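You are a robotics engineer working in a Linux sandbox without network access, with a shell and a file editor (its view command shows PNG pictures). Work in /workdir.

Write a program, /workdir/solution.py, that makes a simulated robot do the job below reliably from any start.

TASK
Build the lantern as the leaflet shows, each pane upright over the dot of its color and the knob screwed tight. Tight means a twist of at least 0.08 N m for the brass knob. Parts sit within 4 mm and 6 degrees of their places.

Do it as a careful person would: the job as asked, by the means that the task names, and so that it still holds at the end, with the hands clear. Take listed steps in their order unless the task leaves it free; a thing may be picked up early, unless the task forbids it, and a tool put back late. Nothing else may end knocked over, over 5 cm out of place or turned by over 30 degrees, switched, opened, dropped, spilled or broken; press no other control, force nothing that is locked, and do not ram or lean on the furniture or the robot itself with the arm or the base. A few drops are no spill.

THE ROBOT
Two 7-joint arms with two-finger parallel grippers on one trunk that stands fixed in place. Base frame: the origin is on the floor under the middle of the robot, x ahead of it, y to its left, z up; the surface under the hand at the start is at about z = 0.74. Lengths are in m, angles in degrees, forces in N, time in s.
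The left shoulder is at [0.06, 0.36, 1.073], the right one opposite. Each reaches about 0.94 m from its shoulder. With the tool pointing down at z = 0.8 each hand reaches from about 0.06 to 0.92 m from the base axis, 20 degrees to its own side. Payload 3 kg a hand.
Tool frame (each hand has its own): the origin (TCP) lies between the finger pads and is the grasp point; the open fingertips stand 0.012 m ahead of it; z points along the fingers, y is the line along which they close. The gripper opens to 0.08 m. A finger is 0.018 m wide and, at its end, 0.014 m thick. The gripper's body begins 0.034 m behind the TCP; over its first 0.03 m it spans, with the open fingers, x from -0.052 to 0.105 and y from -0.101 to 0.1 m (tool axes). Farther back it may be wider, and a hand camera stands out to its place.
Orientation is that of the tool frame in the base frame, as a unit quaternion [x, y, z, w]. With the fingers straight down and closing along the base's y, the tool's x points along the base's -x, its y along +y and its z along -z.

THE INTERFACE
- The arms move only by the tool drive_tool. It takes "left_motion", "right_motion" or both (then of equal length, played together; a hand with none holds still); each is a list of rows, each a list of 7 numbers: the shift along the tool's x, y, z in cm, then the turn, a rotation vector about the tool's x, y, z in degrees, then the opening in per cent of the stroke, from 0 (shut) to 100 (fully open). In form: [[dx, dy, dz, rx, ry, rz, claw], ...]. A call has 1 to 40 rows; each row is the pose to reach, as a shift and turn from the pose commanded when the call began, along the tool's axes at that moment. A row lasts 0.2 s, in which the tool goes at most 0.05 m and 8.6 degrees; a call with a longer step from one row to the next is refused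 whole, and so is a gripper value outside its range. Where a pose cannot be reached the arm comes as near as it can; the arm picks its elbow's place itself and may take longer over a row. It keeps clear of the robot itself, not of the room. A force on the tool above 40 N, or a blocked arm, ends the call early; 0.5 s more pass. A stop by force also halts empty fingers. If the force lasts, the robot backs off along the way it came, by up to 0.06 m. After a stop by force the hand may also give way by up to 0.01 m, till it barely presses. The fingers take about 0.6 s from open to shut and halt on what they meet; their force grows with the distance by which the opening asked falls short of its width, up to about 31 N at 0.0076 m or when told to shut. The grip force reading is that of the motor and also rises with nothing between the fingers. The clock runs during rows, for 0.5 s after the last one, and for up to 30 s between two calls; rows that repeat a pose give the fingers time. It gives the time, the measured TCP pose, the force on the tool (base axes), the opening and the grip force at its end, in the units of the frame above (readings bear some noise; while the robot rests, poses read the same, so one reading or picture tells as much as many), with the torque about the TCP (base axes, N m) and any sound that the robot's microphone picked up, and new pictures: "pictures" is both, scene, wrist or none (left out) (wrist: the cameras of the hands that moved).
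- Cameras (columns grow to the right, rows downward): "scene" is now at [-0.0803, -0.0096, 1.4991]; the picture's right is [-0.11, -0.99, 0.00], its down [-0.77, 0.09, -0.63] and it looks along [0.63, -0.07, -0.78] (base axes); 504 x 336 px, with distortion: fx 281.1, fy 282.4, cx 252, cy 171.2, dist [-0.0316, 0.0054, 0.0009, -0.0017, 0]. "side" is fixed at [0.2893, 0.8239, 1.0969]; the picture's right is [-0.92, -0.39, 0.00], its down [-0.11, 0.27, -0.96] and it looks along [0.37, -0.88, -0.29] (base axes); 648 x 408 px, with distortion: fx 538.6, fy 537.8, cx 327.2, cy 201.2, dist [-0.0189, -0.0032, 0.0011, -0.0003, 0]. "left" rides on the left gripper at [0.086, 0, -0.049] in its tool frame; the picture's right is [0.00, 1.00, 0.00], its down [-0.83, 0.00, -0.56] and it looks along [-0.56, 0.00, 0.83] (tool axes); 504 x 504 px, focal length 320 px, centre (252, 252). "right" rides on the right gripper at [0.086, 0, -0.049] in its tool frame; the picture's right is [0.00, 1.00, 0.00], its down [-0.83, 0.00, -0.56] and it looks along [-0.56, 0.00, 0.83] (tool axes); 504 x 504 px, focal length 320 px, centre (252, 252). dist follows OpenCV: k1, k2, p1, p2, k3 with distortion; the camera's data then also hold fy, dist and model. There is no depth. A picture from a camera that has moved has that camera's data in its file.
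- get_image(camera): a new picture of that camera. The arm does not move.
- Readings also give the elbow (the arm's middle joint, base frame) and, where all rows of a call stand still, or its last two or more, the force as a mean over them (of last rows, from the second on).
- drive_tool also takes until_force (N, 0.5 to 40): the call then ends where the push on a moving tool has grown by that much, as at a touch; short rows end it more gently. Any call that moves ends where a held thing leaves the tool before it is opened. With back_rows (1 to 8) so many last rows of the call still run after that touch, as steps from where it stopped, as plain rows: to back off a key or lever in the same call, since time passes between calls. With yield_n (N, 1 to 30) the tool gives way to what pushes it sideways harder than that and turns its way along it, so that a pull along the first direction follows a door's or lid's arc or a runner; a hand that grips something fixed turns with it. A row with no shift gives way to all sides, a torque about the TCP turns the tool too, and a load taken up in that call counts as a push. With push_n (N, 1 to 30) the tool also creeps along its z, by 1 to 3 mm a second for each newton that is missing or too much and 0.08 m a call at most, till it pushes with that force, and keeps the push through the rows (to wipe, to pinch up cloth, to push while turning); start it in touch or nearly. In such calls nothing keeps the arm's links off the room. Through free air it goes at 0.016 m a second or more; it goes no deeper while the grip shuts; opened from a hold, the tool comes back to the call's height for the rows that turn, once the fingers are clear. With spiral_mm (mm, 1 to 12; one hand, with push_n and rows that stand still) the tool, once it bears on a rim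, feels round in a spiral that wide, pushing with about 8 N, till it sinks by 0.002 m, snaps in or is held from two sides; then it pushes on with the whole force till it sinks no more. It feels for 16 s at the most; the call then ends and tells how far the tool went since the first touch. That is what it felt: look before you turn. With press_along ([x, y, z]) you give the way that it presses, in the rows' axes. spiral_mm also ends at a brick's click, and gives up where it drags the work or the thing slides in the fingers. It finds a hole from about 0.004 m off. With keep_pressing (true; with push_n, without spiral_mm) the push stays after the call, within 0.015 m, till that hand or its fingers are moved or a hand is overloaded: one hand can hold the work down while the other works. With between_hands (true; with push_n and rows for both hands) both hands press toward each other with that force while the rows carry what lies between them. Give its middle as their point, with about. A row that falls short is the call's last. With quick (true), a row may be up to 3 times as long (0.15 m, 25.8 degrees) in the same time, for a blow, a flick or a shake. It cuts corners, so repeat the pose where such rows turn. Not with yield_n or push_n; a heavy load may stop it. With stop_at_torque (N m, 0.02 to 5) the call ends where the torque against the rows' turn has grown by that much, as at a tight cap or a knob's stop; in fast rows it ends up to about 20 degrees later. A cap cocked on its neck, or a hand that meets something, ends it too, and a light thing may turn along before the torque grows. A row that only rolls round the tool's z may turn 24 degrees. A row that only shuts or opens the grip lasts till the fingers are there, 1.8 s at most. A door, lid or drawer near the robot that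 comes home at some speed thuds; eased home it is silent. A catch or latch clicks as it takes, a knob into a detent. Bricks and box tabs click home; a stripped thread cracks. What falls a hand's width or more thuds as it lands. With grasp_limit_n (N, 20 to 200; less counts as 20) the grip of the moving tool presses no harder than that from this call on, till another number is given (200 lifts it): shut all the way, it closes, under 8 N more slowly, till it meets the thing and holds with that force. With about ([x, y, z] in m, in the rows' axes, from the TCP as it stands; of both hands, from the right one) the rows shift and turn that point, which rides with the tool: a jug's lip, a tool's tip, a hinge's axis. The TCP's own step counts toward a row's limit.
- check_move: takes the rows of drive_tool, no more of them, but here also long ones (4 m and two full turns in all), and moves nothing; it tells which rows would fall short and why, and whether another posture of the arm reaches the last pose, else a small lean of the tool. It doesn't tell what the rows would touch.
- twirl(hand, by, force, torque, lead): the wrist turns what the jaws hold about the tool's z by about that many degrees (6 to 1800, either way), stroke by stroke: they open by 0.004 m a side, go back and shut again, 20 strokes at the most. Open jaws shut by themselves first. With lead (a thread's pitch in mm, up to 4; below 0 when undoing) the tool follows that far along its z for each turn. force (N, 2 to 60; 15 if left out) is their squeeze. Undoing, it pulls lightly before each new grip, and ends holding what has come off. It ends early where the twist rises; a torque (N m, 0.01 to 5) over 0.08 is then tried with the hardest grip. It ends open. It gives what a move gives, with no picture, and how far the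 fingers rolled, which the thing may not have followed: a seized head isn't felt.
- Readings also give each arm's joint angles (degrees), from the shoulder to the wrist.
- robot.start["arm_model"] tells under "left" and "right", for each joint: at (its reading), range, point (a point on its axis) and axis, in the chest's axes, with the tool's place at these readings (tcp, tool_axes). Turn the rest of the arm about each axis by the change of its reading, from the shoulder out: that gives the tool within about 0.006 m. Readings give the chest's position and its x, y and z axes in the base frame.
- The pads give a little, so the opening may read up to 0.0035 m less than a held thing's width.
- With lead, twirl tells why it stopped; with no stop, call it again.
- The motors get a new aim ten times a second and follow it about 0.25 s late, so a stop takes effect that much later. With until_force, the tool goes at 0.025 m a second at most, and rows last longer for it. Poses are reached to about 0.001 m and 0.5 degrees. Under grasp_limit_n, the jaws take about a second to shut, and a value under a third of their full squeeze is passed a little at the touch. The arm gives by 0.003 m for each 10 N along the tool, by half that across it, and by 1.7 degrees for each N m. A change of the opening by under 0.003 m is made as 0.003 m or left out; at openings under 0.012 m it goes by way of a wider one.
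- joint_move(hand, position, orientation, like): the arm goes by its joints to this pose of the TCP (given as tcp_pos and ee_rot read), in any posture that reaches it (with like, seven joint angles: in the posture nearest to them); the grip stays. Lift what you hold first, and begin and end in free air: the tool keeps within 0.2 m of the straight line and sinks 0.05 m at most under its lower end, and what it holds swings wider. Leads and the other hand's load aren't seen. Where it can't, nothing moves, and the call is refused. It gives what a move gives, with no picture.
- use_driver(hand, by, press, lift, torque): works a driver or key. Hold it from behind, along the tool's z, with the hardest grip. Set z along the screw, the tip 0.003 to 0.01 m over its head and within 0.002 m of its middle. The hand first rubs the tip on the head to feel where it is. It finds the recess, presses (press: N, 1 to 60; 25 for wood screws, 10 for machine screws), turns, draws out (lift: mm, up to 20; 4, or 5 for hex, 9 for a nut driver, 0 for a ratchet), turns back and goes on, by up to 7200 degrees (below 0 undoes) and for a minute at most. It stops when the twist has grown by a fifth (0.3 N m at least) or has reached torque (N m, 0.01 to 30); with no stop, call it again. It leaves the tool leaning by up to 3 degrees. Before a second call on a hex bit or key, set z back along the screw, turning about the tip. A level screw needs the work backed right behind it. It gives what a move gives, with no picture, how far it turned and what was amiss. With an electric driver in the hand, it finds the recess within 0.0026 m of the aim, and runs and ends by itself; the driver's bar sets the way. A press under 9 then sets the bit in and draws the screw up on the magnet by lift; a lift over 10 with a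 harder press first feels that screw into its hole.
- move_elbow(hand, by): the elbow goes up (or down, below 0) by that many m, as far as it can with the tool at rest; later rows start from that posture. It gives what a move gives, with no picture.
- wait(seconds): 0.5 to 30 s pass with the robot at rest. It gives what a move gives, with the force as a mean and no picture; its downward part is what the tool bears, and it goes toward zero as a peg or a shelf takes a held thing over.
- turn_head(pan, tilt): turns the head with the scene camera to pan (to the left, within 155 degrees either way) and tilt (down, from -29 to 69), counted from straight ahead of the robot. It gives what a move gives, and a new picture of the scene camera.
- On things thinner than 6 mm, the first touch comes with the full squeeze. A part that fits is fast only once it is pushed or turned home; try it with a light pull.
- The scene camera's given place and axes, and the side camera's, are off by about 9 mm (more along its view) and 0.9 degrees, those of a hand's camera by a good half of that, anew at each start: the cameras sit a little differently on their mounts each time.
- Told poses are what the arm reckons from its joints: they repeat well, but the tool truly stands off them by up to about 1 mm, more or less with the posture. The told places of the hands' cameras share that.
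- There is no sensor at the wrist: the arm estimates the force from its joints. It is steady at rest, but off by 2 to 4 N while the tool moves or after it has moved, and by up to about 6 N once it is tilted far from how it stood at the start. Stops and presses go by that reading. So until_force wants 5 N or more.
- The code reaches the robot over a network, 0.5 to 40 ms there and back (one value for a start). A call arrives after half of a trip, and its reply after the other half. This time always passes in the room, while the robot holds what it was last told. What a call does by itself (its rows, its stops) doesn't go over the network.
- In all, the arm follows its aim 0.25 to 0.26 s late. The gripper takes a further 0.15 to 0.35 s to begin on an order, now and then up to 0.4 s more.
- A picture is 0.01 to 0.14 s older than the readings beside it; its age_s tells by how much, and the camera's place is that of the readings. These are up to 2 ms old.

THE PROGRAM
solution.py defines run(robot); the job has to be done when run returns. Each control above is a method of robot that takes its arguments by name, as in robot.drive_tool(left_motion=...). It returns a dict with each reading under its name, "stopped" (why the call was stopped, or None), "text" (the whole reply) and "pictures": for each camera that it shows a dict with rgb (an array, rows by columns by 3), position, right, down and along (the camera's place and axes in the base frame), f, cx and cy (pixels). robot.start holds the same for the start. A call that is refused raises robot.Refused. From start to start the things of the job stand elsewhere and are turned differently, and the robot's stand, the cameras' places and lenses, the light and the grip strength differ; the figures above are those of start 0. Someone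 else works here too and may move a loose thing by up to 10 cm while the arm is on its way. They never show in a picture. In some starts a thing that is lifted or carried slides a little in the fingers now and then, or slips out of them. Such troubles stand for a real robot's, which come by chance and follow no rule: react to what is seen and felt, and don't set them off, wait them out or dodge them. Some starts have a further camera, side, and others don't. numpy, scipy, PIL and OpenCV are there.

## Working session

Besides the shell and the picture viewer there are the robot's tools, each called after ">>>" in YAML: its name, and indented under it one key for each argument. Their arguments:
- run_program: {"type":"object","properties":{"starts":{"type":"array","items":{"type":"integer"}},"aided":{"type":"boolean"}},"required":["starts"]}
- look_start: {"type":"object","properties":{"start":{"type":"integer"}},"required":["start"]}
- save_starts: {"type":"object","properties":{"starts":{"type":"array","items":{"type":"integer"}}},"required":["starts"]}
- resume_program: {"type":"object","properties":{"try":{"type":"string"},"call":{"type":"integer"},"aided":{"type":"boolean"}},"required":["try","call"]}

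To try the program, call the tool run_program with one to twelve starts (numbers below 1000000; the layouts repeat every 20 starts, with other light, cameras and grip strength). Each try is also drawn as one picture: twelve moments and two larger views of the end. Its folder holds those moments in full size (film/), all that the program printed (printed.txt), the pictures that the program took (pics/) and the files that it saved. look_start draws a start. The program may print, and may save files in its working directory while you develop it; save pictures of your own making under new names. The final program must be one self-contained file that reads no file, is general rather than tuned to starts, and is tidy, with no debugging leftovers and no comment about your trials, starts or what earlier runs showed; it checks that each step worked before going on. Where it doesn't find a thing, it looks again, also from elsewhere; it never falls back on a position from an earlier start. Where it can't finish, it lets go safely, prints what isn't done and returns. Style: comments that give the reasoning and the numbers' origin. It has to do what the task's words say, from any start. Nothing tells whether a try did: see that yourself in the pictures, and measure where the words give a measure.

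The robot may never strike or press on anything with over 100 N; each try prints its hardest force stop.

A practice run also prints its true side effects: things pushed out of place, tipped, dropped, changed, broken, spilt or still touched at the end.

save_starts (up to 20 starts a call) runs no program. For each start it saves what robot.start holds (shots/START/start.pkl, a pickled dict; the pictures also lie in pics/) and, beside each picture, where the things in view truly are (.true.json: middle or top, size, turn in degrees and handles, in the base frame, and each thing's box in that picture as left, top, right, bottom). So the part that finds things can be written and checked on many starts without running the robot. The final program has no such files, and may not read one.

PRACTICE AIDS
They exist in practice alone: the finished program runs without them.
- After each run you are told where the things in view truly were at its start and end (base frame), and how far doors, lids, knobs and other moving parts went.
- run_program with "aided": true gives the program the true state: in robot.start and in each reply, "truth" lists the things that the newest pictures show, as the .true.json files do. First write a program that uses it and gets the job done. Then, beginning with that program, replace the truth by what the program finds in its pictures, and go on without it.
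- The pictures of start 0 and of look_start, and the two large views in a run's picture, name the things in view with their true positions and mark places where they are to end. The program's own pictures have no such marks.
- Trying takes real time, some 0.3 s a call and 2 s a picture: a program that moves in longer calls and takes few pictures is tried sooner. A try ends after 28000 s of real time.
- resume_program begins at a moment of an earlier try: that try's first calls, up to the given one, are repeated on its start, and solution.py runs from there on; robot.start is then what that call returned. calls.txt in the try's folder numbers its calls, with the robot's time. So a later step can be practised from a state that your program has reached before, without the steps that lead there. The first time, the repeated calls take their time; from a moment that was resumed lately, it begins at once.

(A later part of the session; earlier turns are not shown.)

```bash
cd /workdir/dev && cat s3_arm.py
```

```text
# ----------------------------------------------------------------------------------------------
# Moving
# ----------------------------------------------------------------------------------------------

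# About where a hand's camera is, in the tool's axes (from the task): good for aiming it.
CAMERA = nudge(0.086, 0, -0.049) @ nudge(ry=-34 * DEG) @ nudge(rz=90 * DEG)

# The arm takes up its aim in whole millimetres and half degrees, along and about the base's axes.
NOTCH = np.repeat([1 * MM, 0.5 * DEG], 3)


def hand_pose(x=0.0, y=0.0, z=0.0, yaw=0.0, pitch=0.0):
    """The tool pointing down. At yaw 0 its camera is on the robot's side and looks ahead; a
    positive pitch tips the fingers away from the camera's side."""
    return upright(x, y, z, yaw) @ nudge(ry=(180 - pitch) * DEG)


def raised(pose, by):
    return nudge(z=by) @ pose


def at_height(pose, z):
    return raised(pose, z - pose[2, 3])


def clearance(pose, opening, points):
    """The least distance between these points and the hand, taken as boxes in the tool's axes that
    reach up without end, so that it holds for the way down too."""
    gap = opening / 2 / MM
    boxes = np.array([  # x from, x to, y from, y to, z of the underside; from the task's figures
        [-9, 9, gap, gap + 14, 12], [-9, 9, -gap - 14, -gap, 12],           # fingertips
        [-12, 12, gap, gap + 27, -10], [-12, 12, -gap - 27, -gap, -10],     # fingers
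        [-34, 34, -104, 104, -34], [-52, 52, -104, 104, -60],               # body
        [0, 110, -25, 25, -34], [-90, 110, -104, 104, -135]]) * MM          # camera, wrist
    x, y, z = apply(inverse(pose), points).T[:, :, None]
    outside = np.stack([np.maximum(boxes[:, 0] - x, x - boxes[:, 1]), np.maximum(boxes[:, 2] - y, y - boxes[:, 3]), z - boxes[:, 4]])
    return (np.linalg.norm(outside.clip(0), axis=0) + outside.max(0).clip(max=0)).min()


def underside(pose):
    """The height of the hand's lowest point: a corner of the fingertips, body, wrist or camera."""
    corners = [[x, y * side, z] for side in (1, -1) for x, y, z in
               ((9, 30, 12), (-9, 30, 12), (34, 104, -34), (-34, 104, -34), (-52, 40, -60), (-90, 40, -135), (110, 25, -34))]
    return apply(pose, np.array(corners) * MM)[:, 2].min()


def lean_of(pose):
    """The angle (degrees) between the fingers and straight down."""
    return 180 - tilt_of(pose)


class Routes:
    """The ways in which a part can be slid over the table from where it lies, in steps of 8 mm or
    10 degrees. A step costs far more where the part would scrape along another thing, and somewhat
    more near tall things, where the hand has little room."""

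    def __init__(self, part, others, edge):
        self.origin = part.level
        body = apply(inverse(self.origin), points_of([part]))
        taken = cv2.dilate(footprints(others), np.ones((5, 5)))
        tall = cv2.GaussianBlur(footprints([thing for thing in others if thing.top > TABLE + 0.04]), (0, 0), 0.05 / CELL)
        toll = np.array([1 + 500 * mean_under(taken, body, yaw).clip(0) + 40 * tall for yaw in range(0, 360, 10)])
        toll[:, PLAN[..., 0] < edge + 14 * MM] = 1e4
        toll, self.cost = toll[:, ::2, ::2], np.full(toll[:, ::2, ::2].shape, np.inf, np.float32)
        self.cost[self.cell(self.origin)] = 0
        for _ in range(140):
            for axis, way in itertools.product(range(3), (1, -1)):
                np.minimum(self.cost, np.roll(self.cost, way, axis) + toll, out=self.cost)

    def cell(self, level):
        return (round(yaw_of(level) / 10) % 36, *np.round((level[:2, 3] - PLAN[0, 0]) / (2 * CELL)).astype(int))

    def toward(self, goal, steps):
        """The part's level pose after so many steps of the cheapest way to this one."""
        cells = [self.cell(goal)]
        while self.cost[cells[-1]] > 0:
            around = (cells[-1] + np.vstack([np.eye(3), -np.eye(3)]).astype(int)) % self.cost.shape
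            cells.append(tuple(around[np.argmin(self.cost[tuple(around.T)])]))
        if len(cells) <= steps + 1:
            return goal
        turn, i, j = cells[-1 - steps]
        return upright(*PLAN[2 * i, 2 * j], TABLE, 10 * turn)


class Slipped(Exception):
    """The held part has left the fingers."""


class Arm:
    def __init__(self, robot, name):
        self.robot, self.name = robot, name
        self.side = 1 if name == "left" else -1
        self.shoulder = np.array([0.06, 0.36 * self.side, 1.073])
        self.camera = Camera()
        self.claw = 100.0           # the opening last asked for, in per cent
        self.held = None            # the part between the fingers ...
        self.hold = None            # ... its pose in the tool's axes ...
        self.least_width = 0.0      # ... and the opening under which it must be gone
        self.offset = np.zeros(3)   # what is to be added to the tool's reading
        self.pairs = []             # the tool's reading and the camera's told place, at each look
        self.note(robot.start)

    def note(self, reply):
        self.reading = nudge(*reply[self.name + "_tcp_pos"])
        self.reading[:3, :3] = Rotation.from_quat(reply[self.name + "_ee_rot"]).as_matrix()
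        self.pose = nudge(*self.offset) @ self.reading
        self.width, self.joints = reply[self.name + "_grip_width"], reply[self.name + "_joint angles"]
        if self.held:
            self.held.pose = self.pose @ self.hold
            if "left the tool" in (reply["stopped"] or "") or self.width < self.least_width:
                raise Slipped
        return reply

    def learn_offset(self, picture):
        """The tool's reading is shifted against the told places of its camera, by which all things
        are found. As the hand turns, that shift stays (1 mm or so) while the camera's place on the
        hand (3 mm or so off the task's figure) turns along: least squares tell them apart."""
        self.pairs.append((self.reading, picture["position"]))
        rows = [np.c_[np.eye(3), tool[:3, :3]] for tool, _ in self.pairs] + [np.diag(0.15 / np.repeat([1.0, 3.0], 3))]
        misses = [place - (tool @ CAMERA)[:3, 3] for tool, place in self.pairs] + [np.zeros(6)]
        self.offset = np.linalg.lstsq(np.vstack(rows), np.concatenate(misses), rcond=None)[0][:3]

    def middle_yaw(self, pose):
        """The yaw at which the last joint is in the middle of its range, with the tool there."""
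        x, y = pose[:2, 3] - self.shoulder[:2]
        return np.arctan2(y, x) / DEG - 45 * self.side

    def roll(self, pose):
        """The last joint's angle for this pose; its range is 164 degrees either way."""
        return wrap(np.arctan2(-pose[0, 1], pose[1, 1]) / DEG - self.middle_yaw(pose))

    def spare_reach(self, pose):
        """By the arm's model the wrist lies 0.207 m behind the TCP and 0.088 m aside, toward the
        shoulder, and gets 0.719 m from the shoulder with the elbow at its straightest."""
        out = apply(pose, [0, 0, -0.207]) - self.shoulder
        along = out @ pose[:3, 2]
        return 0.719 - np.hypot(along, np.sqrt(out @ out - along ** 2) - 0.088)

    def within_reach(self, pose):
        """The pose, drawn toward the shoulder if need be: good enough to take a picture from."""
        inward = unit(self.shoulder[:2] - pose[:2, 3])
        while self.spare_reach(pose) < 15 * MM:
            pose = nudge(*inward * 5 * MM) @ pose
        return pose

    def path(self, start, end, shares):
        """Poses along the straight line. The yaw goes the way round that the last joint allows."""
        yaws = [self.middle_yaw(pose) + self.roll(pose) for pose in (start, end)]
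        first, last = (upright(yaw=-yaw) @ nudge(*-pose[:3, 3]) @ pose for yaw, pose in zip(yaws, (start, end)))
        return [upright(*(start[:3, 3] * (1 - s) + end[:3, 3] * s), yaws[0] * (1 - s) + yaws[1] * s)
                @ first @ nudge(*between(first, last) * s) for s in shares]

    def rows(self, origin, poses):
        return {self.name + "_motion": [[*(between(origin, pose) * np.repeat([100, 1 / DEG], 3)).tolist(), self.claw] for pose in poses]}

    def can_pass(self, *poses):
        """Whether the robot reckons that the arm gets from here through these poses."""
        steps = [step for a, b in zip([self.pose, *poses], poses) for step in self.path(a, b, (0.25, 0.5, 0.75, 1))]
        try:
            return "would fall short" not in self.robot.check_move(**self.rows(self.pose, steps))["text"]
        except self.robot.Refused:
            return False

    def drive(self, poses, **options):
        """Go through these poses. Gives the reason if the robot stopped short."""
        for k in range(0, len(poses), 20):      # 20 rows turn by under 180 degrees
            rows = self.rows(poses[k - 1] if k else self.pose, poses[k:k + 20])
            stopped = self.note(self.robot.drive_tool(**rows, **options))["stopped"]
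            if stopped:
                return stopped
        return None

    def notched(self, target, extra=((0,) * 6,)):
        """Poses near the target, one for each extra step, that lie whole notches from this one.
        The arm makes such a step truly; any other it rounds in a way that cannot be foreseen."""
        here, turned = nudge(*self.pose[:3, 3]), nudge(*-self.pose[:3, 3]) @ self.pose
        step = np.round(between(here, target @ inverse(turned)) / NOTCH) * NOTCH
        return [here @ nudge(*(step + more)) @ turned for more in extra]

    def move(self, target):
        """A straight move that starts and ends softly. Its fastest row is 1.5 times its mean one,
        and a row may go 0.05 m and 8.6 degrees."""
        target = self.notched(target)[0]
        probe = self.path(self.pose, target, [0, 0.1])
        step = between(*probe) * 10
        count = int(max(np.linalg.norm(step[:3]) / 0.028, np.linalg.norm(step[3:]) / DEG / 5.2)) + 2
        shares = np.arange(1, count + 1) / count
        return self.drive(self.path(self.pose, target, shares ** 2 * (3 - 2 * shares)))

    def feel(self, target, step=2 * MM, force=7.0):
        """A slow move that ends at a touch; says whether it did. The force reading is up to 4 N off."""
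        target = self.notched(target)[0]
        count = int(np.linalg.norm(target[:3, 3] - self.pose[:3, 3]) / step) + 1
        return bool(self.drive(self.path(self.pose, target, np.arange(1, count + 1) / count), until_force=force))

    def aim_here(self):
        """Up to half a notch of an earlier order may still be open, and be made good as a whole one
        at any time. An order for the very pose that the tool has clears it."""
        try:
            self.note(self.robot.joint_move(hand=self.name, position=self.reading[:3, 3].tolist(), like=self.joints,
                                            orientation=Rotation.from_matrix(self.pose[:3, :3]).as_quat().tolist()))
        except self.robot.Refused:
            pass

    def is_at(self, pose):
        return (np.abs(between(pose, self.pose)) < 4 * NOTCH).all()

    def set_fingers(self, opening):
        self.claw = float(np.clip(opening / 0.08 * 100, 0, 100))
        self.drive([self.pose] * 3)

    def twirl(self, **options):
        """Turn what is held, stroke by stroke. That ends with the fingers open."""
        self.held = None
        reply = self.note(self.robot.twirl(hand=self.name, **options))
        self.claw = min(100.0, self.width / 0.08 * 100)
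        return reply

    def look(self):
        """A picture, once the arm has settled."""
        settled = self.note(self.robot.wait(seconds=0.5))
        picture = self.robot.get_image(camera=self.name)["pictures"][self.name]
        self.learn_offset(picture)
        self.note(settled)
        view = View(picture, self.camera, self.pose, self.width)
        if self.camera.grey is None:
            view.learn_grey()
        return view
```

```bash
cd /workdir/dev && sed -n 1,330p s4_job.py
```

```text
# ----------------------------------------------------------------------------------------------
# The parts and the table they lie on
# ----------------------------------------------------------------------------------------------

# Heights of the parts' undersides over the table in the finished lantern (mm). The knob is set
# on its stud at the first height, and screwed down to the second.
CUP_Z, LIGHT_Z, POST_Z, FRAME_Z, ROOF_Z, KNOB_Z, TIGHT_KNOB_Z = 18.0, 22.0, 6.5, 123.0, 133.0, 191.2, 186.0
QUARTERS, HALVES, ALL_ROUND = range(0, 360, 90), (0, 180), range(0, 360, 15)
FOUND = 0.25        # the least quality at which a thing counts as seen
MOST_LEAN = 57.0    # beyond this angle the gripper's body would meet the table before its fingers do
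BENCH = np.mgrid[0.06:0.17:0.008, -0.6:0.6:0.008, TABLE:TABLE:1j].reshape(3, -1).T   # the top of the robot's own stand


class Trouble(Exception):
    """A step that cannot be finished."""


class Part(Thing):
    """A thing to set in; all sizes in mm. The fingers close on `width`, at a height of `grip` and
    `aside` of its middle. It may be turned by any of `turns`, and it can first touch `entry` over
    its seat. A hand that leans by one of `pitches` reaches farther.
    If it has fallen over, it can also be gripped from any side at one of its `cores` (x, z), and be
    set down with one of the directions in `rests` pointing up."""

    def __init__(self, name, shape, colours, width, grip, turns, entry, cores, aside=0.0, pitches=(0,), rests=(UP,), pose=None):
        super().__init__(name, shape, colours, pose)
        self.width, self.opening, self.entry = width * MM, (width + 16) * MM, entry * MM
        self.turns, self.rests, self.is_round = turns, rests, turns is ALL_ROUND
        self.cores = [np.array([x, side, z]) * MM for x, z in cores for side in {aside, -aside}]
        self.grips = [upright(yaw=yaw) @ hand_pose(0, side * MM, grip * MM, pitch=pitch)
                      for pitch in pitches for yaw in turns for side in {aside, -aside}]
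        self.fallen = False     # it has left the fingers unguided, so it may lie in any attitude
        self.seat = None        # its pose in the base's axes, once it is in

    def odd_grips(self):
        """All ways to grip it as it lies, each raised till the fingertips clear the table."""
        grips, points = [], self.shape.points
        for core, yaw, pitch in itertools.product(self.cores, self.turns, range(-180, 180, 15)):
            pose = self.pose @ upright(yaw=yaw) @ hand_pose(*core, pitch=pitch)
            if lean_of(pose) < MOST_LEAN:
                lift = max(0.0, TABLE + 1.5 * MM - underside(pose))
                grip = inverse(self.pose) @ raised(pose, lift)
                if lift < 8 * MM and clearance(grip, self.opening, points) > 2 * MM:
                    grips.append(grip)
        return grips

    def attitude(self, grip):
        """The pose on z = 0, as near to one of its rests as a hand with this grip can bring it while
        it leans by 50 degrees at most; and by how many degrees that falls short."""
        back = -grip[:3, 2]
        up = max(self.rests, key=lambda rest: rest @ back)
        short = max(0.0, np.arccos(np.clip(up @ back, -1, 1)) - 50 * DEG)
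        up = Rotation.from_rotvec(unit(np.cross(up, back)) * short).apply(up)
        pose = nudge(0, 0, 0, *Rotation.align_vectors([UP], [up])[0].as_rotvec())
        return raised(pose, -apply(pose, self.shape.corners)[:, 2].min()), short / DEG


def best_order(scores):
    """For each row the column that it gets, when no column is used twice."""
    return max(itertools.permutations(range(len(scores))), key=lambda order: sum(row[k] for row, k in zip(scores, order)))


class Workplace:
    """Knows where all things are, and moves the hands about over them to keep that up to date."""

    def __init__(self, robot):
        self.robot = robot
        self.arms = self.left, self.right = Arm(robot, "left"), Arm(robot, "right")
        self.base = Thing("base", base_shape(), ["dark wood"])
        self.leaflet = Thing("leaflet", leaflet_shape(), ["paper"])
        self.cup = Part("cup", cup_shape(), ["brass"], 46, 21, ALL_ROUND, BASE_TOP - CUP_Z, [(0, 3), (0, 17)])
        self.light = Part("tea light", light_shape(), ["white"], 38, 32, ALL_ROUND, CUP_Z + 20 - LIGHT_Z, [(0, 10), (0, 18)])
        self.frame = Part("top frame", frame_shape(), ["dark wood"], 31, 16, QUARTERS, POST_Z + POST_TOP - FRAME_Z, [(0, 16)], aside=48.5)
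        self.roof = Part("roof", roof_shape(), ["copper"], 30, 51, QUARTERS, 8, [(0, 51)])
        self.knob = Part("knob", knob_shape(), ["brass"], 26, 22, ALL_ROUND, 5, [(0, 20)])
        # Posts and panes stand in blocks, 5 mm over the table. A post is the same at both ends.
        self.posts = [Part("post", post_shape(), ["light wood"], 18, 113, QUARTERS, BASE_TOP - POST_Z, [(0, z) for z in (12, 37, 62, 88, 113)],
                           pitches=(0, 12, 24, -12), rests=(UP, -UP), pose=upright(x * MM, 0, TABLE + 5 * MM)) for x in (-75, -25, 25, 75)]
        self.panes = [Part("pane", pane_shape(), PANE_COLOURS, 3, 92, HALVES, POST_Z + POST_TOP - BASE_TOP,
                           list(itertools.product((-31, 0, 31), (10, 49, 88))), pitches=(0, -12), rests=(np.eye(3)[1], -np.eye(3)[1]),
                           pose=upright(0, y * MM, TABLE + 5 * MM)) for y in (-60, -20, 20, 60)]
        # A group is what moves as one body when it is pushed about; its first thing is on the table.
        self.lantern = [self.base]
        self.post_group = [Thing("post block", block_shape(100, 30, 20), ["light wood"]), *self.posts]
        self.pane_group = [Thing("pane block", block_shape(55, 80, 18), ["light wood"]), *self.panes]
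        self.groups = [self.lantern, self.post_group, self.pane_group,
                       [self.frame], [self.roof], [self.cup], [self.light], [self.knob]]
        self.scene = []         # the things whose places are known
        self.table = None       # its near edge, looked for only when it is needed
        self.dots = {}          # for each colour, the side of the base that bears its dot
        self.active = None      # the arm that is out over the table

    def others(self, part):
        return [thing for thing in self.scene if thing is not part]

    def group_of(self, thing):
        """The thing's group; a part that belongs to none is a group by itself."""
        return next((group for group in self.groups if thing in group), [thing])

    # ---- Getting about

    def park(self, arm):
        self.travel(arm, hand_pose(0.42, 0.42 * arm.side, 1.12))
        self.active = None

    def make_way(self, arm):
        if self.active not in (arm, None):
            self.park(self.active)

    def arm_for(self, y):
        """The arm to look with: the one that is at work, unless the place is well on the other side."""
        if self.active and (self.active.held or y * self.active.side > -0.12):
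            return self.active
        return self.left if y > 0 else self.right

    def travel(self, arm, target):
        """Up, across and down: 25 mm over all that stands on the table, and clear of the leaflet."""
        self.make_way(arm)
        self.active = arm
        standing = [thing.top for thing in self.others(arm.held) if thing is not self.leaflet]
        load = apply(arm.hold, arm.held.shape.corners) if arm.held else np.zeros((1, 3))
        hang = max(pose[2, 3] - min(underside(pose), apply(pose, load)[:, 2].min())
                   for pose in arm.path(arm.pose, target, np.linspace(0, 1, 7)))
        floor = max(standing + [TABLE + (5 + POST_TOP) * MM]) + hang + 25 * MM
        board = points_of([self.leaflet])
        for z in np.arange(floor, 1.1, 0.01) if floor < 1.1 else [floor]:
            start, end = (at_height(pose, max(pose[2, 3], z)) for pose in (arm.pose, target))
            if self.leaflet not in self.scene or all(clearance(pose, 0.08, board) > 15 * MM
                                                     for pose in arm.path(start, end, np.linspace(0, 1, 20))):
                break
        for pose in (start, end, target):
            if np.abs(between(arm.pose, pose)).max() > 1 * MM and arm.move(pose):
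                raise Trouble(f"the {arm.name} arm was stopped on its way")

    def look_with(self, arm, pose):
        """A picture with the tool there, or as near to there as is safe."""
        pose = arm.within_reach(pose)
        while self.scene and pose[2, 3] < 1.1 and clearance(pose, 0.08, points_of(self.others(arm.held))) < 20 * MM:
            pose = arm.within_reach(raised(pose, 15 * MM))
        self.travel(arm, pose)
        return arm.look()

    def look_from(self, arm, x, y, z):
        """A picture with the camera there, looking steeply down."""
        return self.look_with(arm, hand_pose(x, y, z, pitch=-15) @ nudge(*-CAMERA[:3, 3]))

    def look_at(self, arm, point, distance, yaw, pitch=-15):
        return self.look_with(arm, hand_pose(*point, yaw, pitch) @ nudge(*-apply(CAMERA, [0, 0, distance])))

    def look_around(self, x, y):
        """Pictures of that part of the table, from more and more sides, as long as more are wanted."""
        for dx, dy in ((-0.2, 0), (-0.1, 0.16), (-0.1, -0.16), (0.03, 0), (-0.28, -0.25), (0, -0.3), (0, 0.3), (-0.28, 0.25)):
            yield self.look_from(self.arm_for(y + dy), np.clip(x + dx, 0.26, 0.66), np.clip(y + dy, -0.6, 0.6), 1.14)

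    # ---- Finding things

    def search_for(self, group, views, height=0.0):
        """Try to find the group standing on the table in these views. It is taken to have turned as
        little as its symmetry allows."""
        half = 90 if group in (self.post_group, self.pane_group) else 45
        yaws = [0] if group[0] in (self.cup, self.light, self.knob) else range(-half, half, 10)
        if locate(group, views, self.scene, yaws, height) < FOUND:
            return False
        self.scene += [thing for thing in group if thing not in self.scene]
        return True

    def find(self, group, x, y):
        """Look for the group round that place. Gives the views in which it was found, if any."""
        views = []
        for view in self.look_around(x, y):
            views = views[-3:] + [view]
            if self.search_for(group, views):
                return views
        return []

    def find_again(self, group):
        """Somebody has moved the group, or something has knocked it over."""
        first = group[0]
        if isinstance(first, Part):
            if first.fallen or not self.find(group, *first.at[:2]):
                self.find_fallen(first)
        elif not self.find(group, *first.at[:2]):
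            raise Trouble(f"the {first.name} was not found again")

    def calibrate_camera(self, arm):
        """Find the base, which stands about the table's middle, and calibrate the arm's camera on
        it. Gives the wide view and the close ones."""
        for x, y in ((0.46, 0.06), (0.36, -0.1), (0.36, 0.2), (0.56, 0.0)):
            view = self.look_from(arm, x, y * arm.side, 1.2)
            if not self.search_for(self.lantern, [view], 10 * MM):
                continue
            if self.leaflet not in self.scene:
                locate_leaflet(self.leaflet, [view], self.scene, self.base.at[0])
                self.scene.append(self.leaflet)
            top = self.base.at + BASE_TOP * MM * UP
            close = [self.look_at(arm, top + [0, aside, 0], 0.26, yaw * arm.side, pitch)
                     for aside, yaw, pitch in ((0.07, 0, -15), (-0.07, 0, -15), (0, 50, 0), (0, -80, 0))]
            if calibrate(self.base, close, []) < 3 * MM:
                return view, close
        raise Trouble(f"the {arm.name} camera does not find the base")

    def survey(self):
        """Look the table over, find all things, and read the colours of dots and panes."""
        views = []
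        for arm in self.arms:
            arm.move(at_height(arm.pose, 1.12))
            views.append(self.look_from(arm, 0.38, 0.31 * arm.side, 1.2))
            self.park(arm)
        for arm in reversed(self.arms):
            view, close = self.calibrate_camera(arm)
            views.append(view)
        locate_leaflet(self.leaflet, views, self.scene, self.base.at[0])
        for group in self.groups[1:]:
            if not self.search_for(group, views):
                views += self.find(group, 0.6, 0.25) or self.find(group, 0.6, -0.25)
            if group[0] not in self.scene:
                raise Trouble(f"the {group[0].name} was not found")
        dots = np.c_[SIDES * DOT, np.full(4, BASE_TOP)] * MM
        scores = [sum(view.likeness([colour], view.project(apply(self.base.pose, dots))) for view in close) for colour in PANE_COLOURS]
        self.dots = dict(zip(PANE_COLOURS, best_order(scores)))
        scores = [[colour_share([pane], views, self.scene, [colour]) for colour in PANE_COLOURS] for pane in self.panes]
        for pane, k in zip(self.panes, best_order(scores)):
            pane.colours, pane.name = [PANE_COLOURS[k]], PANE_COLOURS[k] + " pane"

    def track(self, group, views):
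        """Bring a group's pose up to date from close views. Says whether it is still there. Where it
        is, over half of its edges show, though glare may leave little of its colour."""
        first, turns = group[0], group[0] not in (self.cup, self.light, self.knob)
        best, pose = 0.0, first.pose
        start = upright(*first.at[:2], TABLE, yaw_of(first.pose))
        for far in (1, 4):
            move_together(group, start @ inverse(first.pose))
            slide = 6 * MM * far, 1.5 * MM * far ** 0.5
            search(group, views, self.scene, grid(x=slide, y=slide, rz=(2 * DEG * turns * far, DEG * far ** 0.5)), 1.5, first.level)
            quality = fit(group, views, self.scene, [3 * MM, 3 * MM, 1 * MM, 0, 0, 3 * DEG * turns], about=first.level)
            quality *= 0.4 + 0.6 * colour_share(group, views, self.scene)
            if quality > (0.2 if far == 1 else max(0.35, best + 0.15)):
                best, pose = quality, first.pose
            if best > 0.5:
                break
        move_together(group, pose @ inverse(first.pose))
        return best > 0

    def turn_post(self, post, views):
        """Turn the post's model till its grooves lie where the views show them. Says whether they did not."""
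        stood, scores = post.pose, []
        for yaw in QUARTERS:
            post.pose, score = stood @ upright(yaw=yaw), 0.0
            for view in views:
                points, directions, weights = view.edges_of([post], self.scene)
                offset, strength = view.nearest_edges(*view.across(points, directions), 1.5)
                score += weights @ (strength * (np.abs(offset) < 1.2) - 0.4)
            scores.append(score)
        post.pose = stood @ upright(yaw=QUARTERS[np.argmax(scores)])
        return np.argmax(scores) > 0

    def table_edge(self):
        """The x of the table's near edge."""
        if self.table is None:
            arm, table = self.arm_for(0), Thing("table", table_shape())
            views = [self.look_from(arm, 0.25, y * arm.side, 1.14) for y in (0.15, 0)]
            if locate_table(table, views, self.base.at[0] - 0.05) < FOUND:
                raise Trouble("the table's edge was not found")
            self.table = table
        return self.table.at[0]

    def examine(self, part, guesses=()):
        """Measure from three sides how a fallen part lies, and whether it has pushed its neighbours.
        Says whether it is near where it was believed to be."""
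        middle = part.middle[:3, 3]
        arm = self.arm_for(middle[1])
        views = [self.look_at(arm, middle, 0.24, arm.middle_yaw(part.pose) + turn) for turn in (-110, 0, 110)]
        for group in self.groups:
            if group and part not in group and np.linalg.norm(points_of(group) - middle, axis=1).min() < 0.08:
                self.track(group, views)
        if locate_fallen(part, views, self.scene, self.table, middle, 0.05, [part.pose, *guesses]) < 0.35:
            return False
        if part in (*self.posts, self.frame) and tilt_of(part.pose) > 90:
            part.pose = part.middle @ nudge(ry=np.pi) @ nudge(*-part.shape.middle)
        if part in self.posts:
            self.turn_post(part, views)
        if part.is_round:
            part.pose = part.pose @ nudge(rz=np.arctan2(part.pose[2, 1], part.pose[2, 0]))      # with its y axis level
        return True

    def find_fallen(self, part, guesses=()):
        """Look for a part that has fallen from where it was last known to be."""
        around, views = part.middle[:3, 3], []
        self.group_of(part).remove(part)
        part.fallen = True
        self.table_edge()
        for view in self.look_around(*around[:2]):
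            views.append(view)
            if len(views) in (4, 8):
                quality = locate_fallen(part, views, self.scene, self.table, around, 0.06 * len(views), guesses)
                if quality > 0.1 and self.examine(part, guesses):
                    return
        raise Trouble(f"the {part.name} fell and was not found again")


# ----------------------------------------------------------------------------------------------
# The job
# ----------------------------------------------------------------------------------------------

class Job(Workplace):
    def __init__(self, robot):
        super().__init__(robot)
        self.setbacks = []      # (arm, tool pose) where something did not work

    # ---- Planning

    def room(self, arm, pose, opening, points, carried):
        """How good it is to have the tool at this pose: mainly the room (m, up to 15 mm) that is left to
        these points and to the arm's limits. The arm must reach there at the height `carried` too, and
        keep 15 degrees off its last joint's end. The hand's model is some 2 mm too large."""
        reach, lean = min(arm.spare_reach(pose), arm.spare_reach(at_height(pose, carried))), lean_of(pose)
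        roll = abs(arm.roll(pose)) + 0.5 * max(0.0, lean - 25)
        least = min(reach, (149 - roll) * MM, 15 * MM)
        if least < 0 or lean > MOST_LEAN:
            return -np.inf
        least = min(least, clearance(pose, opening, points))
        least -= 6 * MM * sum(by is arm and (np.abs(between(pose, where)) < [15 * MM] * 3 + [20 * DEG] * 3).all() for by, where in self.setbacks)
        # Where the room is the same, an upright hand near its shoulder with a straight wrist is best.
        return least - 0.25 * MM * lean + 0.02 * min(reach, 0.1) - 0.01 * MM * roll if least > -2 * MM else -np.inf

    def carrying_height(self, part):
        return max(thing.top for thing in self.others(part) if thing is not self.leaflet) + 25 * MM + part.grips[0][2, 3]
```

```bash
cd /workdir/dev && sed -n 330,781p s4_job.py
```

```text
    def seat_chooser(self, part, seats):
        """A function that gives, for an arm and a grip, the room at the best of these seats, and that seat."""
        points = points_of([thing for thing in self.others(part) if thing in self.posts or thing not in self.lantern])
        carried = self.carrying_height(part)

        def choose(arm, grip):
            return best_of((self.room(arm, self.base.pose @ seat @ grip, part.opening, points, carried), seat) for seat in seats)
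        return choose

    def open_spot(self, part, arm):
        """The place near the part, and in easy reach, that has the most table round it."""
        spots = np.mgrid[self.table_edge() + 0.09:0.68:0.02, -0.44:0.45:0.02].reshape(2, -1).T
        free = KDTree(points_of(self.others(part))[:, :2]).query(spots)[0].clip(max=0.13)
        stretch = np.abs(np.linalg.norm(spots - arm.shoulder[:2], axis=1) - 0.47).clip(0.1)
        return spots[np.argmax(free - stretch - 0.1 * np.linalg.norm(spots - part.at[:2], axis=1))]

    def rest_chooser(self, part):
        """Likewise for setting the part down on the table; the nearer to its rest, the better."""
        points, carried = points_of(self.others(part)), self.carrying_height(part)
        spots = {arm: self.open_spot(part, arm) for arm in self.arms}

        def choose(arm, grip):
            attitude, short = part.attitude(grip)
            places = [upright(*spots[arm], TABLE, yaw) @ attitude for yaw in range(0, 360, 30)]
            return best_of((self.room(arm, place @ grip, part.opening, points, carried) - 0.6 * MM * short, place)
                           for place in places if underside(place @ grip) > TABLE + 1 * MM)
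        return choose

    def plan(self, part, grips, choose):
        """The arm, the grip and the chosen goal that leave the most room both where the part is taken
        and where it is put. Gives that room first."""
        points, carried = points_of(self.others(part)), self.carrying_height(part)
        offers = [(self.room(arm, part.pose @ grip, part.opening, points, carried), arm, grip)
                  for arm, grip in itertools.product(self.arms, grips) if underside(part.pose @ grip) > TABLE + 1 * MM]
        best = (-np.inf, None, None, None)
        for taking, arm, grip in sorted(offers, key=lambda offer: -offer[0]):
            if taking <= best[0]:
                break
            putting, goal = choose(arm, grip)
            best = best_of([best, (min(taking, putting), arm, grip, goal)])
        return best

    def can_reach(self, arm, *poses):
        """The joints' limits are well understood for an upright hand; for a leaning one, ask the robot."""
        if max(map(lean_of, poses)) < 19:
            return True
        self.make_way(arm)
        if arm.can_pass(*[step for pose in poses for step in (at_height(pose, 0.95), pose, at_height(pose, 0.95))]):
            return True
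        self.setbacks += [(arm, pose) for pose in poses] * 3
        return False

    # ---- Taking a part

    def still_there(self, part, view):
        group = self.group_of(part)
        if part.fallen:
            return fit([part], [view], self.scene, ASKEW / 4, about=part.middle) > 0.3
        if not self.track(group, [view]):
            return False
        if len(group) > 1:
            fit([part], [view], self.scene, [0.5 * MM, 0.5 * MM, 0, DEG, DEG, 2 * DEG])
        return True

    def approach(self, arm, part, grip, opening):
        """Come along the tool's axis to 6 mm short of the part, looking twice on the way. Says whether
        all is as it was planned for."""
        arm.set_fingers(opening)
        clear = (12 + 6) * MM - apply(inverse(grip), part.shape.corners)[:, 2].min()
        self.travel(arm, part.pose @ grip @ nudge(z=-max(0.09, clear + 0.04)))
        for back in (clear + 0.02, clear):
            view = arm.look()
            if not self.still_there(part, view):
                self.find_again(self.group_of(part))
                return False
            if part in self.posts and tilt_of(part.pose) < 45 and self.turn_post(part, [view]):
                return False
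            arm.move(part.pose @ grip @ nudge(z=-back))
        if not arm.is_at(part.pose @ grip @ nudge(z=-clear)):
            self.setbacks.append((arm, part.pose @ grip))
            return False
        return True

    def grasp(self, arm, part):
        """Shut the fingers. Says whether they have the part."""
        arm.set_fingers(0)
        if abs(arm.width - part.width) > 2 * MM:
            return False
        # The pads give by up to 1.3 mm on these parts.
        arm.held, arm.hold, arm.least_width = part, inverse(arm.pose) @ part.pose, part.width - 2.2 * MM
        self.group_of(part).remove(part)
        return True

    def release(self, arm, opening):
        arm.held = None
        arm.set_fingers(opening)
        arm.move(arm.pose @ nudge(z=-0.06))

    def take(self, arm, part, grip):
        """Says whether the part is now in the hand."""
        if not self.approach(arm, part, grip, part.opening):
            return False
        if not arm.feel(part.pose @ grip, 4 * MM) and self.grasp(arm, part):
            return True
        self.setbacks.append((arm, part.pose @ grip))
        self.release(arm, part.opening)
        if part.fallen:
            self.review(part)
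        return False

    def review(self, part):
        """Look how a part lies that was touched, or let go of unguided."""
        self.table_edge()
        part.fallen = True
        if not self.examine(part):
            self.find_fallen(part)

    # ---- Putting a fallen part right

    def set_down(self, arm):
        """Set the held part on the open table, as near to upright as the grip allows."""
        part = arm.held
        room, place = self.rest_chooser(part)(arm, inverse(arm.hold))
        if room == -np.inf:
            place = upright(*self.open_spot(part, arm), TABLE - part.corners[:, 2].min()) @ nudge(*-part.at * [1, 1, 0]) @ part.pose
        self.travel(arm, raised(place, 0.03) @ inverse(arm.hold))
        self.check_hold(arm, arm.look())
        arm.move(raised(place, 8 * MM) @ inverse(arm.hold))
        arm.feel(raised(arm.pose, -0.03), 1 * MM)
        self.release(arm, part.opening)

    def hook_plan(self, pane, foot, seats):
        """How to hook a pane that lies flat with its top over the table's edge. `foot` is a level pose
        at its lower edge, with x pointing away from its top. Gives the arm, the opening, the tool's
        pose and its yaw, or None."""
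        points, choose = np.vstack([points_of(self.others(pane)), BENCH]), self.seat_chooser(pane, seats)
        arms = sorted(self.arms, key=lambda arm: arm is not self.active)
        for lean, arm, yaw in itertools.product(np.array([32, 26, 20]) * DEG, arms, (90, -90)):
            # The edge comes to lie 6 mm behind the TCP: deeper, it would wedge behind the pad. There
            # are 2 mm between it and the lower pad, and between the pane's face and the upper fingertip.
            opening = (12 + 6) * MM / np.tan(lean) + 3 * MM / np.sin(lean) + 4 * MM
            pose = foot @ nudge(-PANE_TOP * MM) @ nudge(ry=-lean) @ hand_pose(opening / 2 - 2 * MM, 0, -6 * MM, yaw)
            standing = foot @ hand_pose(z=0.092, yaw=yaw)
            if (all(self.room(arm, tool, opening, points, 1.0) > -np.inf for tool in (pose, standing))
                    and any(choose(arm, grip)[0] > -np.inf for grip in pane.grips) and self.can_reach(arm, pose)):
                return arm, opening, pose, yaw
        return None

    def hook(self, pane, seats):
        """A flat pane is wider than the gripper opens. But where it overhangs the table, leaning fingers
        can pinch its edge, and it swings into line with them as they rise. It is then stood on the
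        table for a proper grip. Gives the arm and the seat, or None."""
        foot = upright(*pane.at[:2], TABLE + 1.5 * MM, np.arctan2(-pane.pose[1, 2], -pane.pose[0, 2]) / DEG)
        overhang = self.table_edge() - apply(foot, [-PANE_TOP * MM, 0, 0])[0]
        ready = pane.top < TABLE + 7 * MM and abs(yaw_of(foot)) < 12 and 22 * MM < overhang < 38 * MM
        plan = ready and self.hook_plan(pane, foot, seats)
        if not plan:
            return self.drag(pane, seats)
        arm, opening, pose, yaw = plan
        arm.set_fingers(opening)
        self.travel(arm, pose @ nudge(z=-0.035))
        if self.still_there(pane, arm.look()) and not arm.feel(pose):
            arm.set_fingers(0)
            arm.move(foot @ nudge(ry=-lean_of(pose) * DEG) @ hand_pose(z=0.092, yaw=yaw))
            if abs(arm.width - pane.width) < 2 * MM:
                pane.pose = foot @ upright(z=-1.5 * MM, yaw=yaw)
                choose = self.seat_chooser(pane, seats)
                _, seat, grip = best_of((*choose(arm, grip), grip) for grip in pane.grips if grip[1, 1] > 0)
                arm.move(raised(pane.pose @ hand_pose(z=0.092), 0.018))
                arm.feel(raised(arm.pose, -0.03), 1 * MM)
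                arm.set_fingers(12 * MM)
                arm.move(pane.pose @ grip)
                if self.grasp(arm, pane):
                    return arm, seat
        self.setbacks.append((arm, pose))
        self.release(arm, opening)
        return self.review(pane)

    def drag(self, part, seats):
        """One stroke of sliding a part that cannot be gripped where it lies: a pane toward the table's
        edge, anything else toward open table. The pads hold on it far better than the table does."""
        others, edge, middle = self.others(part), self.table_edge(), part.middle[:3, 3]
        routes = Routes(part, others, edge)
        if part in self.panes:
            turn = np.arctan2(part.pose[1, 2], -part.pose[0, 2]) / DEG
            goals = sorted((upright(edge + 20 * MM, y, TABLE, turn) for y in np.arange(-0.44, 0.45, 0.04)), key=lambda goal: routes.cost[routes.cell(goal)])
            goal = next((goal for goal in goals if self.hook_plan(part, upright(*goal[:2, 3] + [0.049, 0], TABLE + 1.5 * MM), seats)), None)
            if goal is None:
                raise Trouble(f"the {part.name} lies flat, and there is no place at the table's edge to take it up")
        else:
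            goal = upright(*self.open_spot(part, self.arm_for(middle[1])), TABLE)
        # Only fingers that stand wide apart can turn it; shut ones need less room.
        wide = 46 * MM * (part in self.panes and part.top < TABLE + 7 * MM)
        spots = [apply(part.middle, part.shape.middle[2] * np.array([0.6 * x * (part in self.panes), 0, 0.7 * z]))
                 for x, z in itertools.product((-1, 0, 1), repeat=2)]
        points, offers = points_of(others), []
        for spot, opening, steps in [(middle, wide, 6)] + [(spot, 0.0, 3) for spot in spots if spot[0] > edge + 0.01]:
            change = routes.toward(goal, steps) @ inverse(part.level)
            for arm, yaw in itertools.product(self.arms, ALL_ROUND):
                start = hand_pose(*spot + 12 * MM * UP, yaw)
                room = min(self.room(arm, pose, opening, points, 0.95) for pose in (start, change @ start))
                offers.append((min(room, 6 * MM) + 0.1 * room + 2 * MM * steps - 0.1 * np.linalg.norm(spot - middle), arm, start, opening, change))
        room, arm, start, opening, change = best_of(offers)
        if room == -np.inf:
            raise Trouble(f"no hand can get at the {part.name}")
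        grip = inverse(part.pose) @ start
        if not self.approach(arm, part, grip, opening):
            return
        # Pressing 2 mm deep gives some 5 N, and pads that slid off would still not rub on the table.
        if arm.feel(raised(part.pose @ grip, -6 * MM), 1 * MM):
            stroke = arm.path(arm.pose, change @ arm.pose, np.linspace(-0.1, 1, 30).clip(0))
            arm.drive([raised(pose, -2 * MM) for pose in stroke], until_force=18)
            part.pose = change @ part.pose
        arm.move(raised(arm.pose, 0.05))
        self.review(part)

    # ---- Setting a part in

    def check_hold(self, arm, view):
        """Measure how the part lies between the fingers; it can only slide in their plane."""
        part = arm.held
        turns = not part.is_round
        spread = [1.5 * MM, 1 * MM, 1 * MM, 0.5 * DEG, 1.5 * DEG, DEG * turns]
        search([part], [view], self.scene, grid(y=(2 * MM, 0.25 * MM), rx=(DEG, 0.5 * DEG), rz=(2 * DEG * turns, 0.5 * DEG)), 1.0, arm.pose)
        quality, kept = fit([part], [view], self.scene, spread, (4, 3, 2, 1.5), arm.pose), part.pose
        search([part], [view], self.scene, grid(x=(8 * MM, MM), z=(10 * MM, MM), ry=(12 * DEG, DEG)), 1.3, arm.pose)
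        slid = fit([part], [view], self.scene, spread, about=arm.pose)
        if slid < quality + 0.08:
            part.pose = kept
        arm.hold = inverse(arm.pose) @ part.pose
        return max(quality, slid)

    def goal_of(self, part, seat, view=None):
        """Where the part belongs. What rests on another part goes by that part's own place."""
        guide = {self.light: self.cup, self.roof: self.frame, self.knob: self.roof}.get(part)
        if view:
            # A camera's tilt that is 0.3 degrees off would shift the posts' tops by 0.6 mm.
            tall = len(self.lantern) > 4
            fit(self.lantern, [view], self.scene, [MM, MM, MM, 0.3 * DEG * tall, 0.3 * DEG * tall, DEG], (2, 1.5))
        if not guide:
            return self.base.pose @ seat
        if view:
            fit([guide], [view], self.scene, [0.4 * MM, 0.4 * MM, 0, 0, 0, 0.5 * DEG * (guide is not self.cup)], (2, 1.5))
        return guide.pose @ inverse(guide.seat) @ seat

    def line_up(self, arm, seat, aside):
        """Bring the held part to 3 mm over its way in, and give its goal. Part and lantern are measured
        in the same picture, so the errors of arm and camera cancel."""
        part = arm.held
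        # How far it may be off, in its own axes: a pane has only 0.5 mm to either side.
        play = np.array([1.5, 0.2, 2.0, 1.5, 1.5, 0.35] if part in self.panes else [0.6, 0.6, 2.0, 0.6, 0.6, 1.0]) * np.repeat([MM, DEG], 3)
        nearby = grid(x=(2 * MM, MM), y=(2 * MM, MM), rx=(NOTCH[3], NOTCH[3]), ry=(NOTCH[3], NOTCH[3]))
        self.travel(arm, raised(self.goal_of(part, seat), part.entry + 0.035) @ inverse(arm.hold))
        for gap in [15 * MM] + [3 * MM] * 6:
            view = arm.look()
            self.check_hold(arm, view)
            if not self.track(self.lantern, [view]):
                self.find_again(self.lantern)
                return None
            goal = self.goal_of(part, seat, view)
            over = nudge(*arm.pose[:3, :2] @ aside) @ goal @ nudge(z=part.entry + gap)

            def miss(tool):
                return np.linalg.norm(between(over, tool @ arm.hold) / play)

            best = min(arm.notched(over @ inverse(arm.hold), nearby), key=miss)
            if miss(arm.pose) < max(1.2, miss(best) + 0.4):
                break
            arm.move(best)
        return goal

    def lower(self, arm, goal):
        """Feel the part into its way, then down to its seat. Gives how far short of it it is."""
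        part = arm.held

        def short():
            return part.at[2] - goal[2, 3]

        inside = part.entry - 5 * MM
        arm.aim_here()
        arm.feel(raised(arm.pose, inside - short()), 1 * MM, 7 if part in self.panes else 11)
        if short() > inside + 2.5 * MM and part in (self.cup, self.light):
            # It bears on the rim of a round recess that is hardly wider than itself.
            arm.drive([arm.pose] * 3, push_n=8, spiral_mm=2)
        if short() < inside + 2.5 * MM:
            if short() > 4 * MM:
                arm.feel(raised(arm.pose, 3 * MM - short()), 4 * MM, 10)
            if short() < 5 * MM:
                arm.feel(raised(arm.pose, -8 * MM - short()), 1 * MM, 10)
        return short()

    def screw(self, arm):
        """Turn the knob till the twist has reached 0.12 N m, half as much again as is asked, and a
        further call moves it no more. The stud's pitch is 1 mm."""
        for _ in range(6):
            reply = arm.twirl(by=1800, torque=0.12, lead=1.0)
            if reply["stopped"] and "twist" not in reply["stopped"]:
                break
            if reply["stopped"] and reply["fingers rolled"] < 15:
                return
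        raise Trouble("the knob does not get tight")

    def put(self, arm, seat):
        """Set the held part in. Says whether it is seen in its place afterwards."""
        part = arm.held
        # A picture tells least along its line of sight, the tool's x: that is where to try next.
        step = 0.4 * MM if part in self.panes else 0.9 * MM
        for aside in ((0, 0), (0, 0), (1, 0), (-1, 0), (0, 1), (0, -1), (2, 0), (-2, 0), (1, 1), (-1, -1), (1, -1), (-1, 1)):
            goal = self.line_up(arm, seat, np.multiply(aside, [0.9 * MM, step]))
            if goal is not None:
                if self.lower(arm, goal) < 2.7 * MM:
                    break
                arm.move(raised(arm.pose, 0.02))
        else:
            self.setbacks.append((arm, self.base.pose @ seat @ inverse(arm.hold)))
            self.set_down(arm)
            self.review(part)
            return False
        if part is self.knob:
            self.screw(arm)
            seat = at_height(seat, TIGHT_KNOB_Z * MM)
        self.release(arm, part.opening)
        self.count_in(part, seat)
        view = arm.look()
        self.track(self.lantern, [view])
        seen = fit([part], [view], self.scene, [1 * MM, 1 * MM, 1 * MM, DEG, DEG, DEG], (4, 3, 2, 1.5)) > 0.3 and self.is_seated(part, seat)
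        part.pose = self.base.pose @ seat
        if not seen:
            self.lantern.remove(part)
            if part is self.knob:
                raise Trouble("the knob is tight, but is not seen to sit straight on the roof")
            self.review(part)
        return seen

    def is_seated(self, part, seat):
        """Within 2.5 mm and 4 degrees, well inside the task's 4 mm and 6 degrees."""
        miss = between(self.base.pose @ seat @ nudge(*part.shape.middle), part.middle)
        return np.linalg.norm(miss[:3]) < 2.5 * MM and np.linalg.norm(miss[3:5 if part.is_round else 6]) < 4 * DEG

    def count_in(self, part, seat):
        part.pose, part.seat, part.fallen = self.base.pose @ seat, seat, False
        self.lantern.append(part)

    # ---- The leaflet's steps

    def advance(self, part, seats):
        """One step toward having the part in one of these seats. Says whether it is there."""
        for seat in seats if part.fallen and part is not self.knob else []:
            if self.is_seated(part, seat):
                self.count_in(part, seat)
                return True
        room, arm, grip, seat = self.plan(part, part.grips, self.seat_chooser(part, seats))
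        if room > -np.inf:
            return self.can_reach(arm, part.pose @ grip) and self.take(arm, part, grip) and self.put(arm, seat)
        room, arm, grip, place = self.plan(part, part.odd_grips(), self.rest_chooser(part))
        if room > -np.inf:
            if self.can_reach(arm, part.pose @ grip, place @ grip) and self.take(arm, part, grip):
                self.set_down(arm)
                self.review(part)
        elif part in self.panes:
            hooked = self.hook(part, seats)
            return bool(hooked) and self.put(*hooked)
        else:
            self.drag(part, seats)
        return False

    def install(self, choose):
        """Set in the part that `choose` gives, in one of the seats that it gives."""
        self.setbacks = []
        for _ in range(40):     # sliding a pane right across the table takes some 20 strokes
            part, seats = choose()
            guesses = [part.pose, *(self.base.pose @ seat for seat in seats[:4])]
            try:
                if self.advance(part, seats):
                    return
            except Slipped:
                self.let_go()
                self.find_fallen(part, guesses)
        raise Trouble(f"the {part.name} could not be set in")

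    def let_go(self):
        """Empty the hand: whatever it still holds is set down on the table."""
        arm = self.active
        if arm and arm.held:
            try:
                if arm.width > 1.5 * MM:
                    arm.least_width = 1.0 * MM
                    self.set_down(arm)
            except Slipped:
                pass
            arm.held = None

    def next_post(self):
        """A fallen post comes first, since it may lie in the way. Else it is the turn of the socket
        that is hardest to serve, while there are still posts to choose from."""
        seats = [upright(z=POST_Z * MM, yaw=yaw) @ nudge(-SOCKET * MM, -SOCKET * MM) for yaw in QUARTERS]
        taken = [post.seat[:2, 3] for post in self.posts if post in self.lantern]
        free = [seat for seat in seats if all(np.linalg.norm(seat[:2, 3] - place) > 0.02 for place in taken)]
        loose = [post for post in self.posts if post not in self.lantern]
        for post in loose:
            if post.fallen:
                return post, free
        offers = [best_of((self.plan(post, post.grips, self.seat_chooser(post, [seat]))[0], post, seat) for post in loose) for seat in free]
        _, post, seat = min(offers, key=lambda offer: offer[0])
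        return post, [seat]

    def read_grooves(self):
        """A post's grooves must face its neighbours, so see how each is turned in its block."""
        block = self.post_group[0]
        for _ in range(3):
            arm = self.left if block.at[1] > 0 else self.right
            views = [self.look_at(arm, [*block.at[:2], TABLE + 0.11], 0.2, yaw, -10) for yaw in (-30, 30)]
            if self.track(self.post_group, views):
                break
            self.find_again(self.post_group)
        for post in self.posts:
            fit([post], views, self.scene, [0.5 * MM, 0.5 * MM, 0, DEG, DEG, 2 * DEG])
            self.turn_post(post, views)

    def build(self):
        def centred(z, turns):
            return [upright(z=z * MM, yaw=yaw) for yaw in turns]

        self.survey()
        self.install(lambda: (self.cup, centred(CUP_Z, ALL_ROUND)))
        self.install(lambda: (self.light, centred(LIGHT_Z, ALL_ROUND)))
        self.read_grooves()
        for _ in self.posts:
            self.install(self.next_post)
        for pane in self.panes:
            side = upright(z=BASE_TOP * MM, yaw=90 * self.dots[pane.colours[0]]) @ upright(SOCKET * MM, yaw=90)
            self.install(lambda: (pane, [side @ upright(yaw=yaw) for yaw in HALVES]))
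        self.install(lambda: (self.frame, centred(FRAME_Z, QUARTERS)))
        self.install(lambda: (self.roof, centred(ROOF_Z, QUARTERS)))
        self.install(lambda: (self.knob, centred(KNOB_Z, ALL_ROUND)))

    def leave(self):
        self.let_go()
        if self.active:
            self.park(self.active)


def run(robot):
    job = Job(robot)
    for step in (job.build, job.leave):
        try:
            step()
        except (Trouble, robot.Refused) as trouble:
            print(f"Stopped: {trouble}.")
    missing = [part.name for part in (job.cup, job.light, *job.posts, *job.panes, job.frame, job.roof, job.knob) if part not in job.lantern]
    print("Not set in: " + ", ".join(missing) + "." if missing else "The lantern is built, and its knob is tight.")
```

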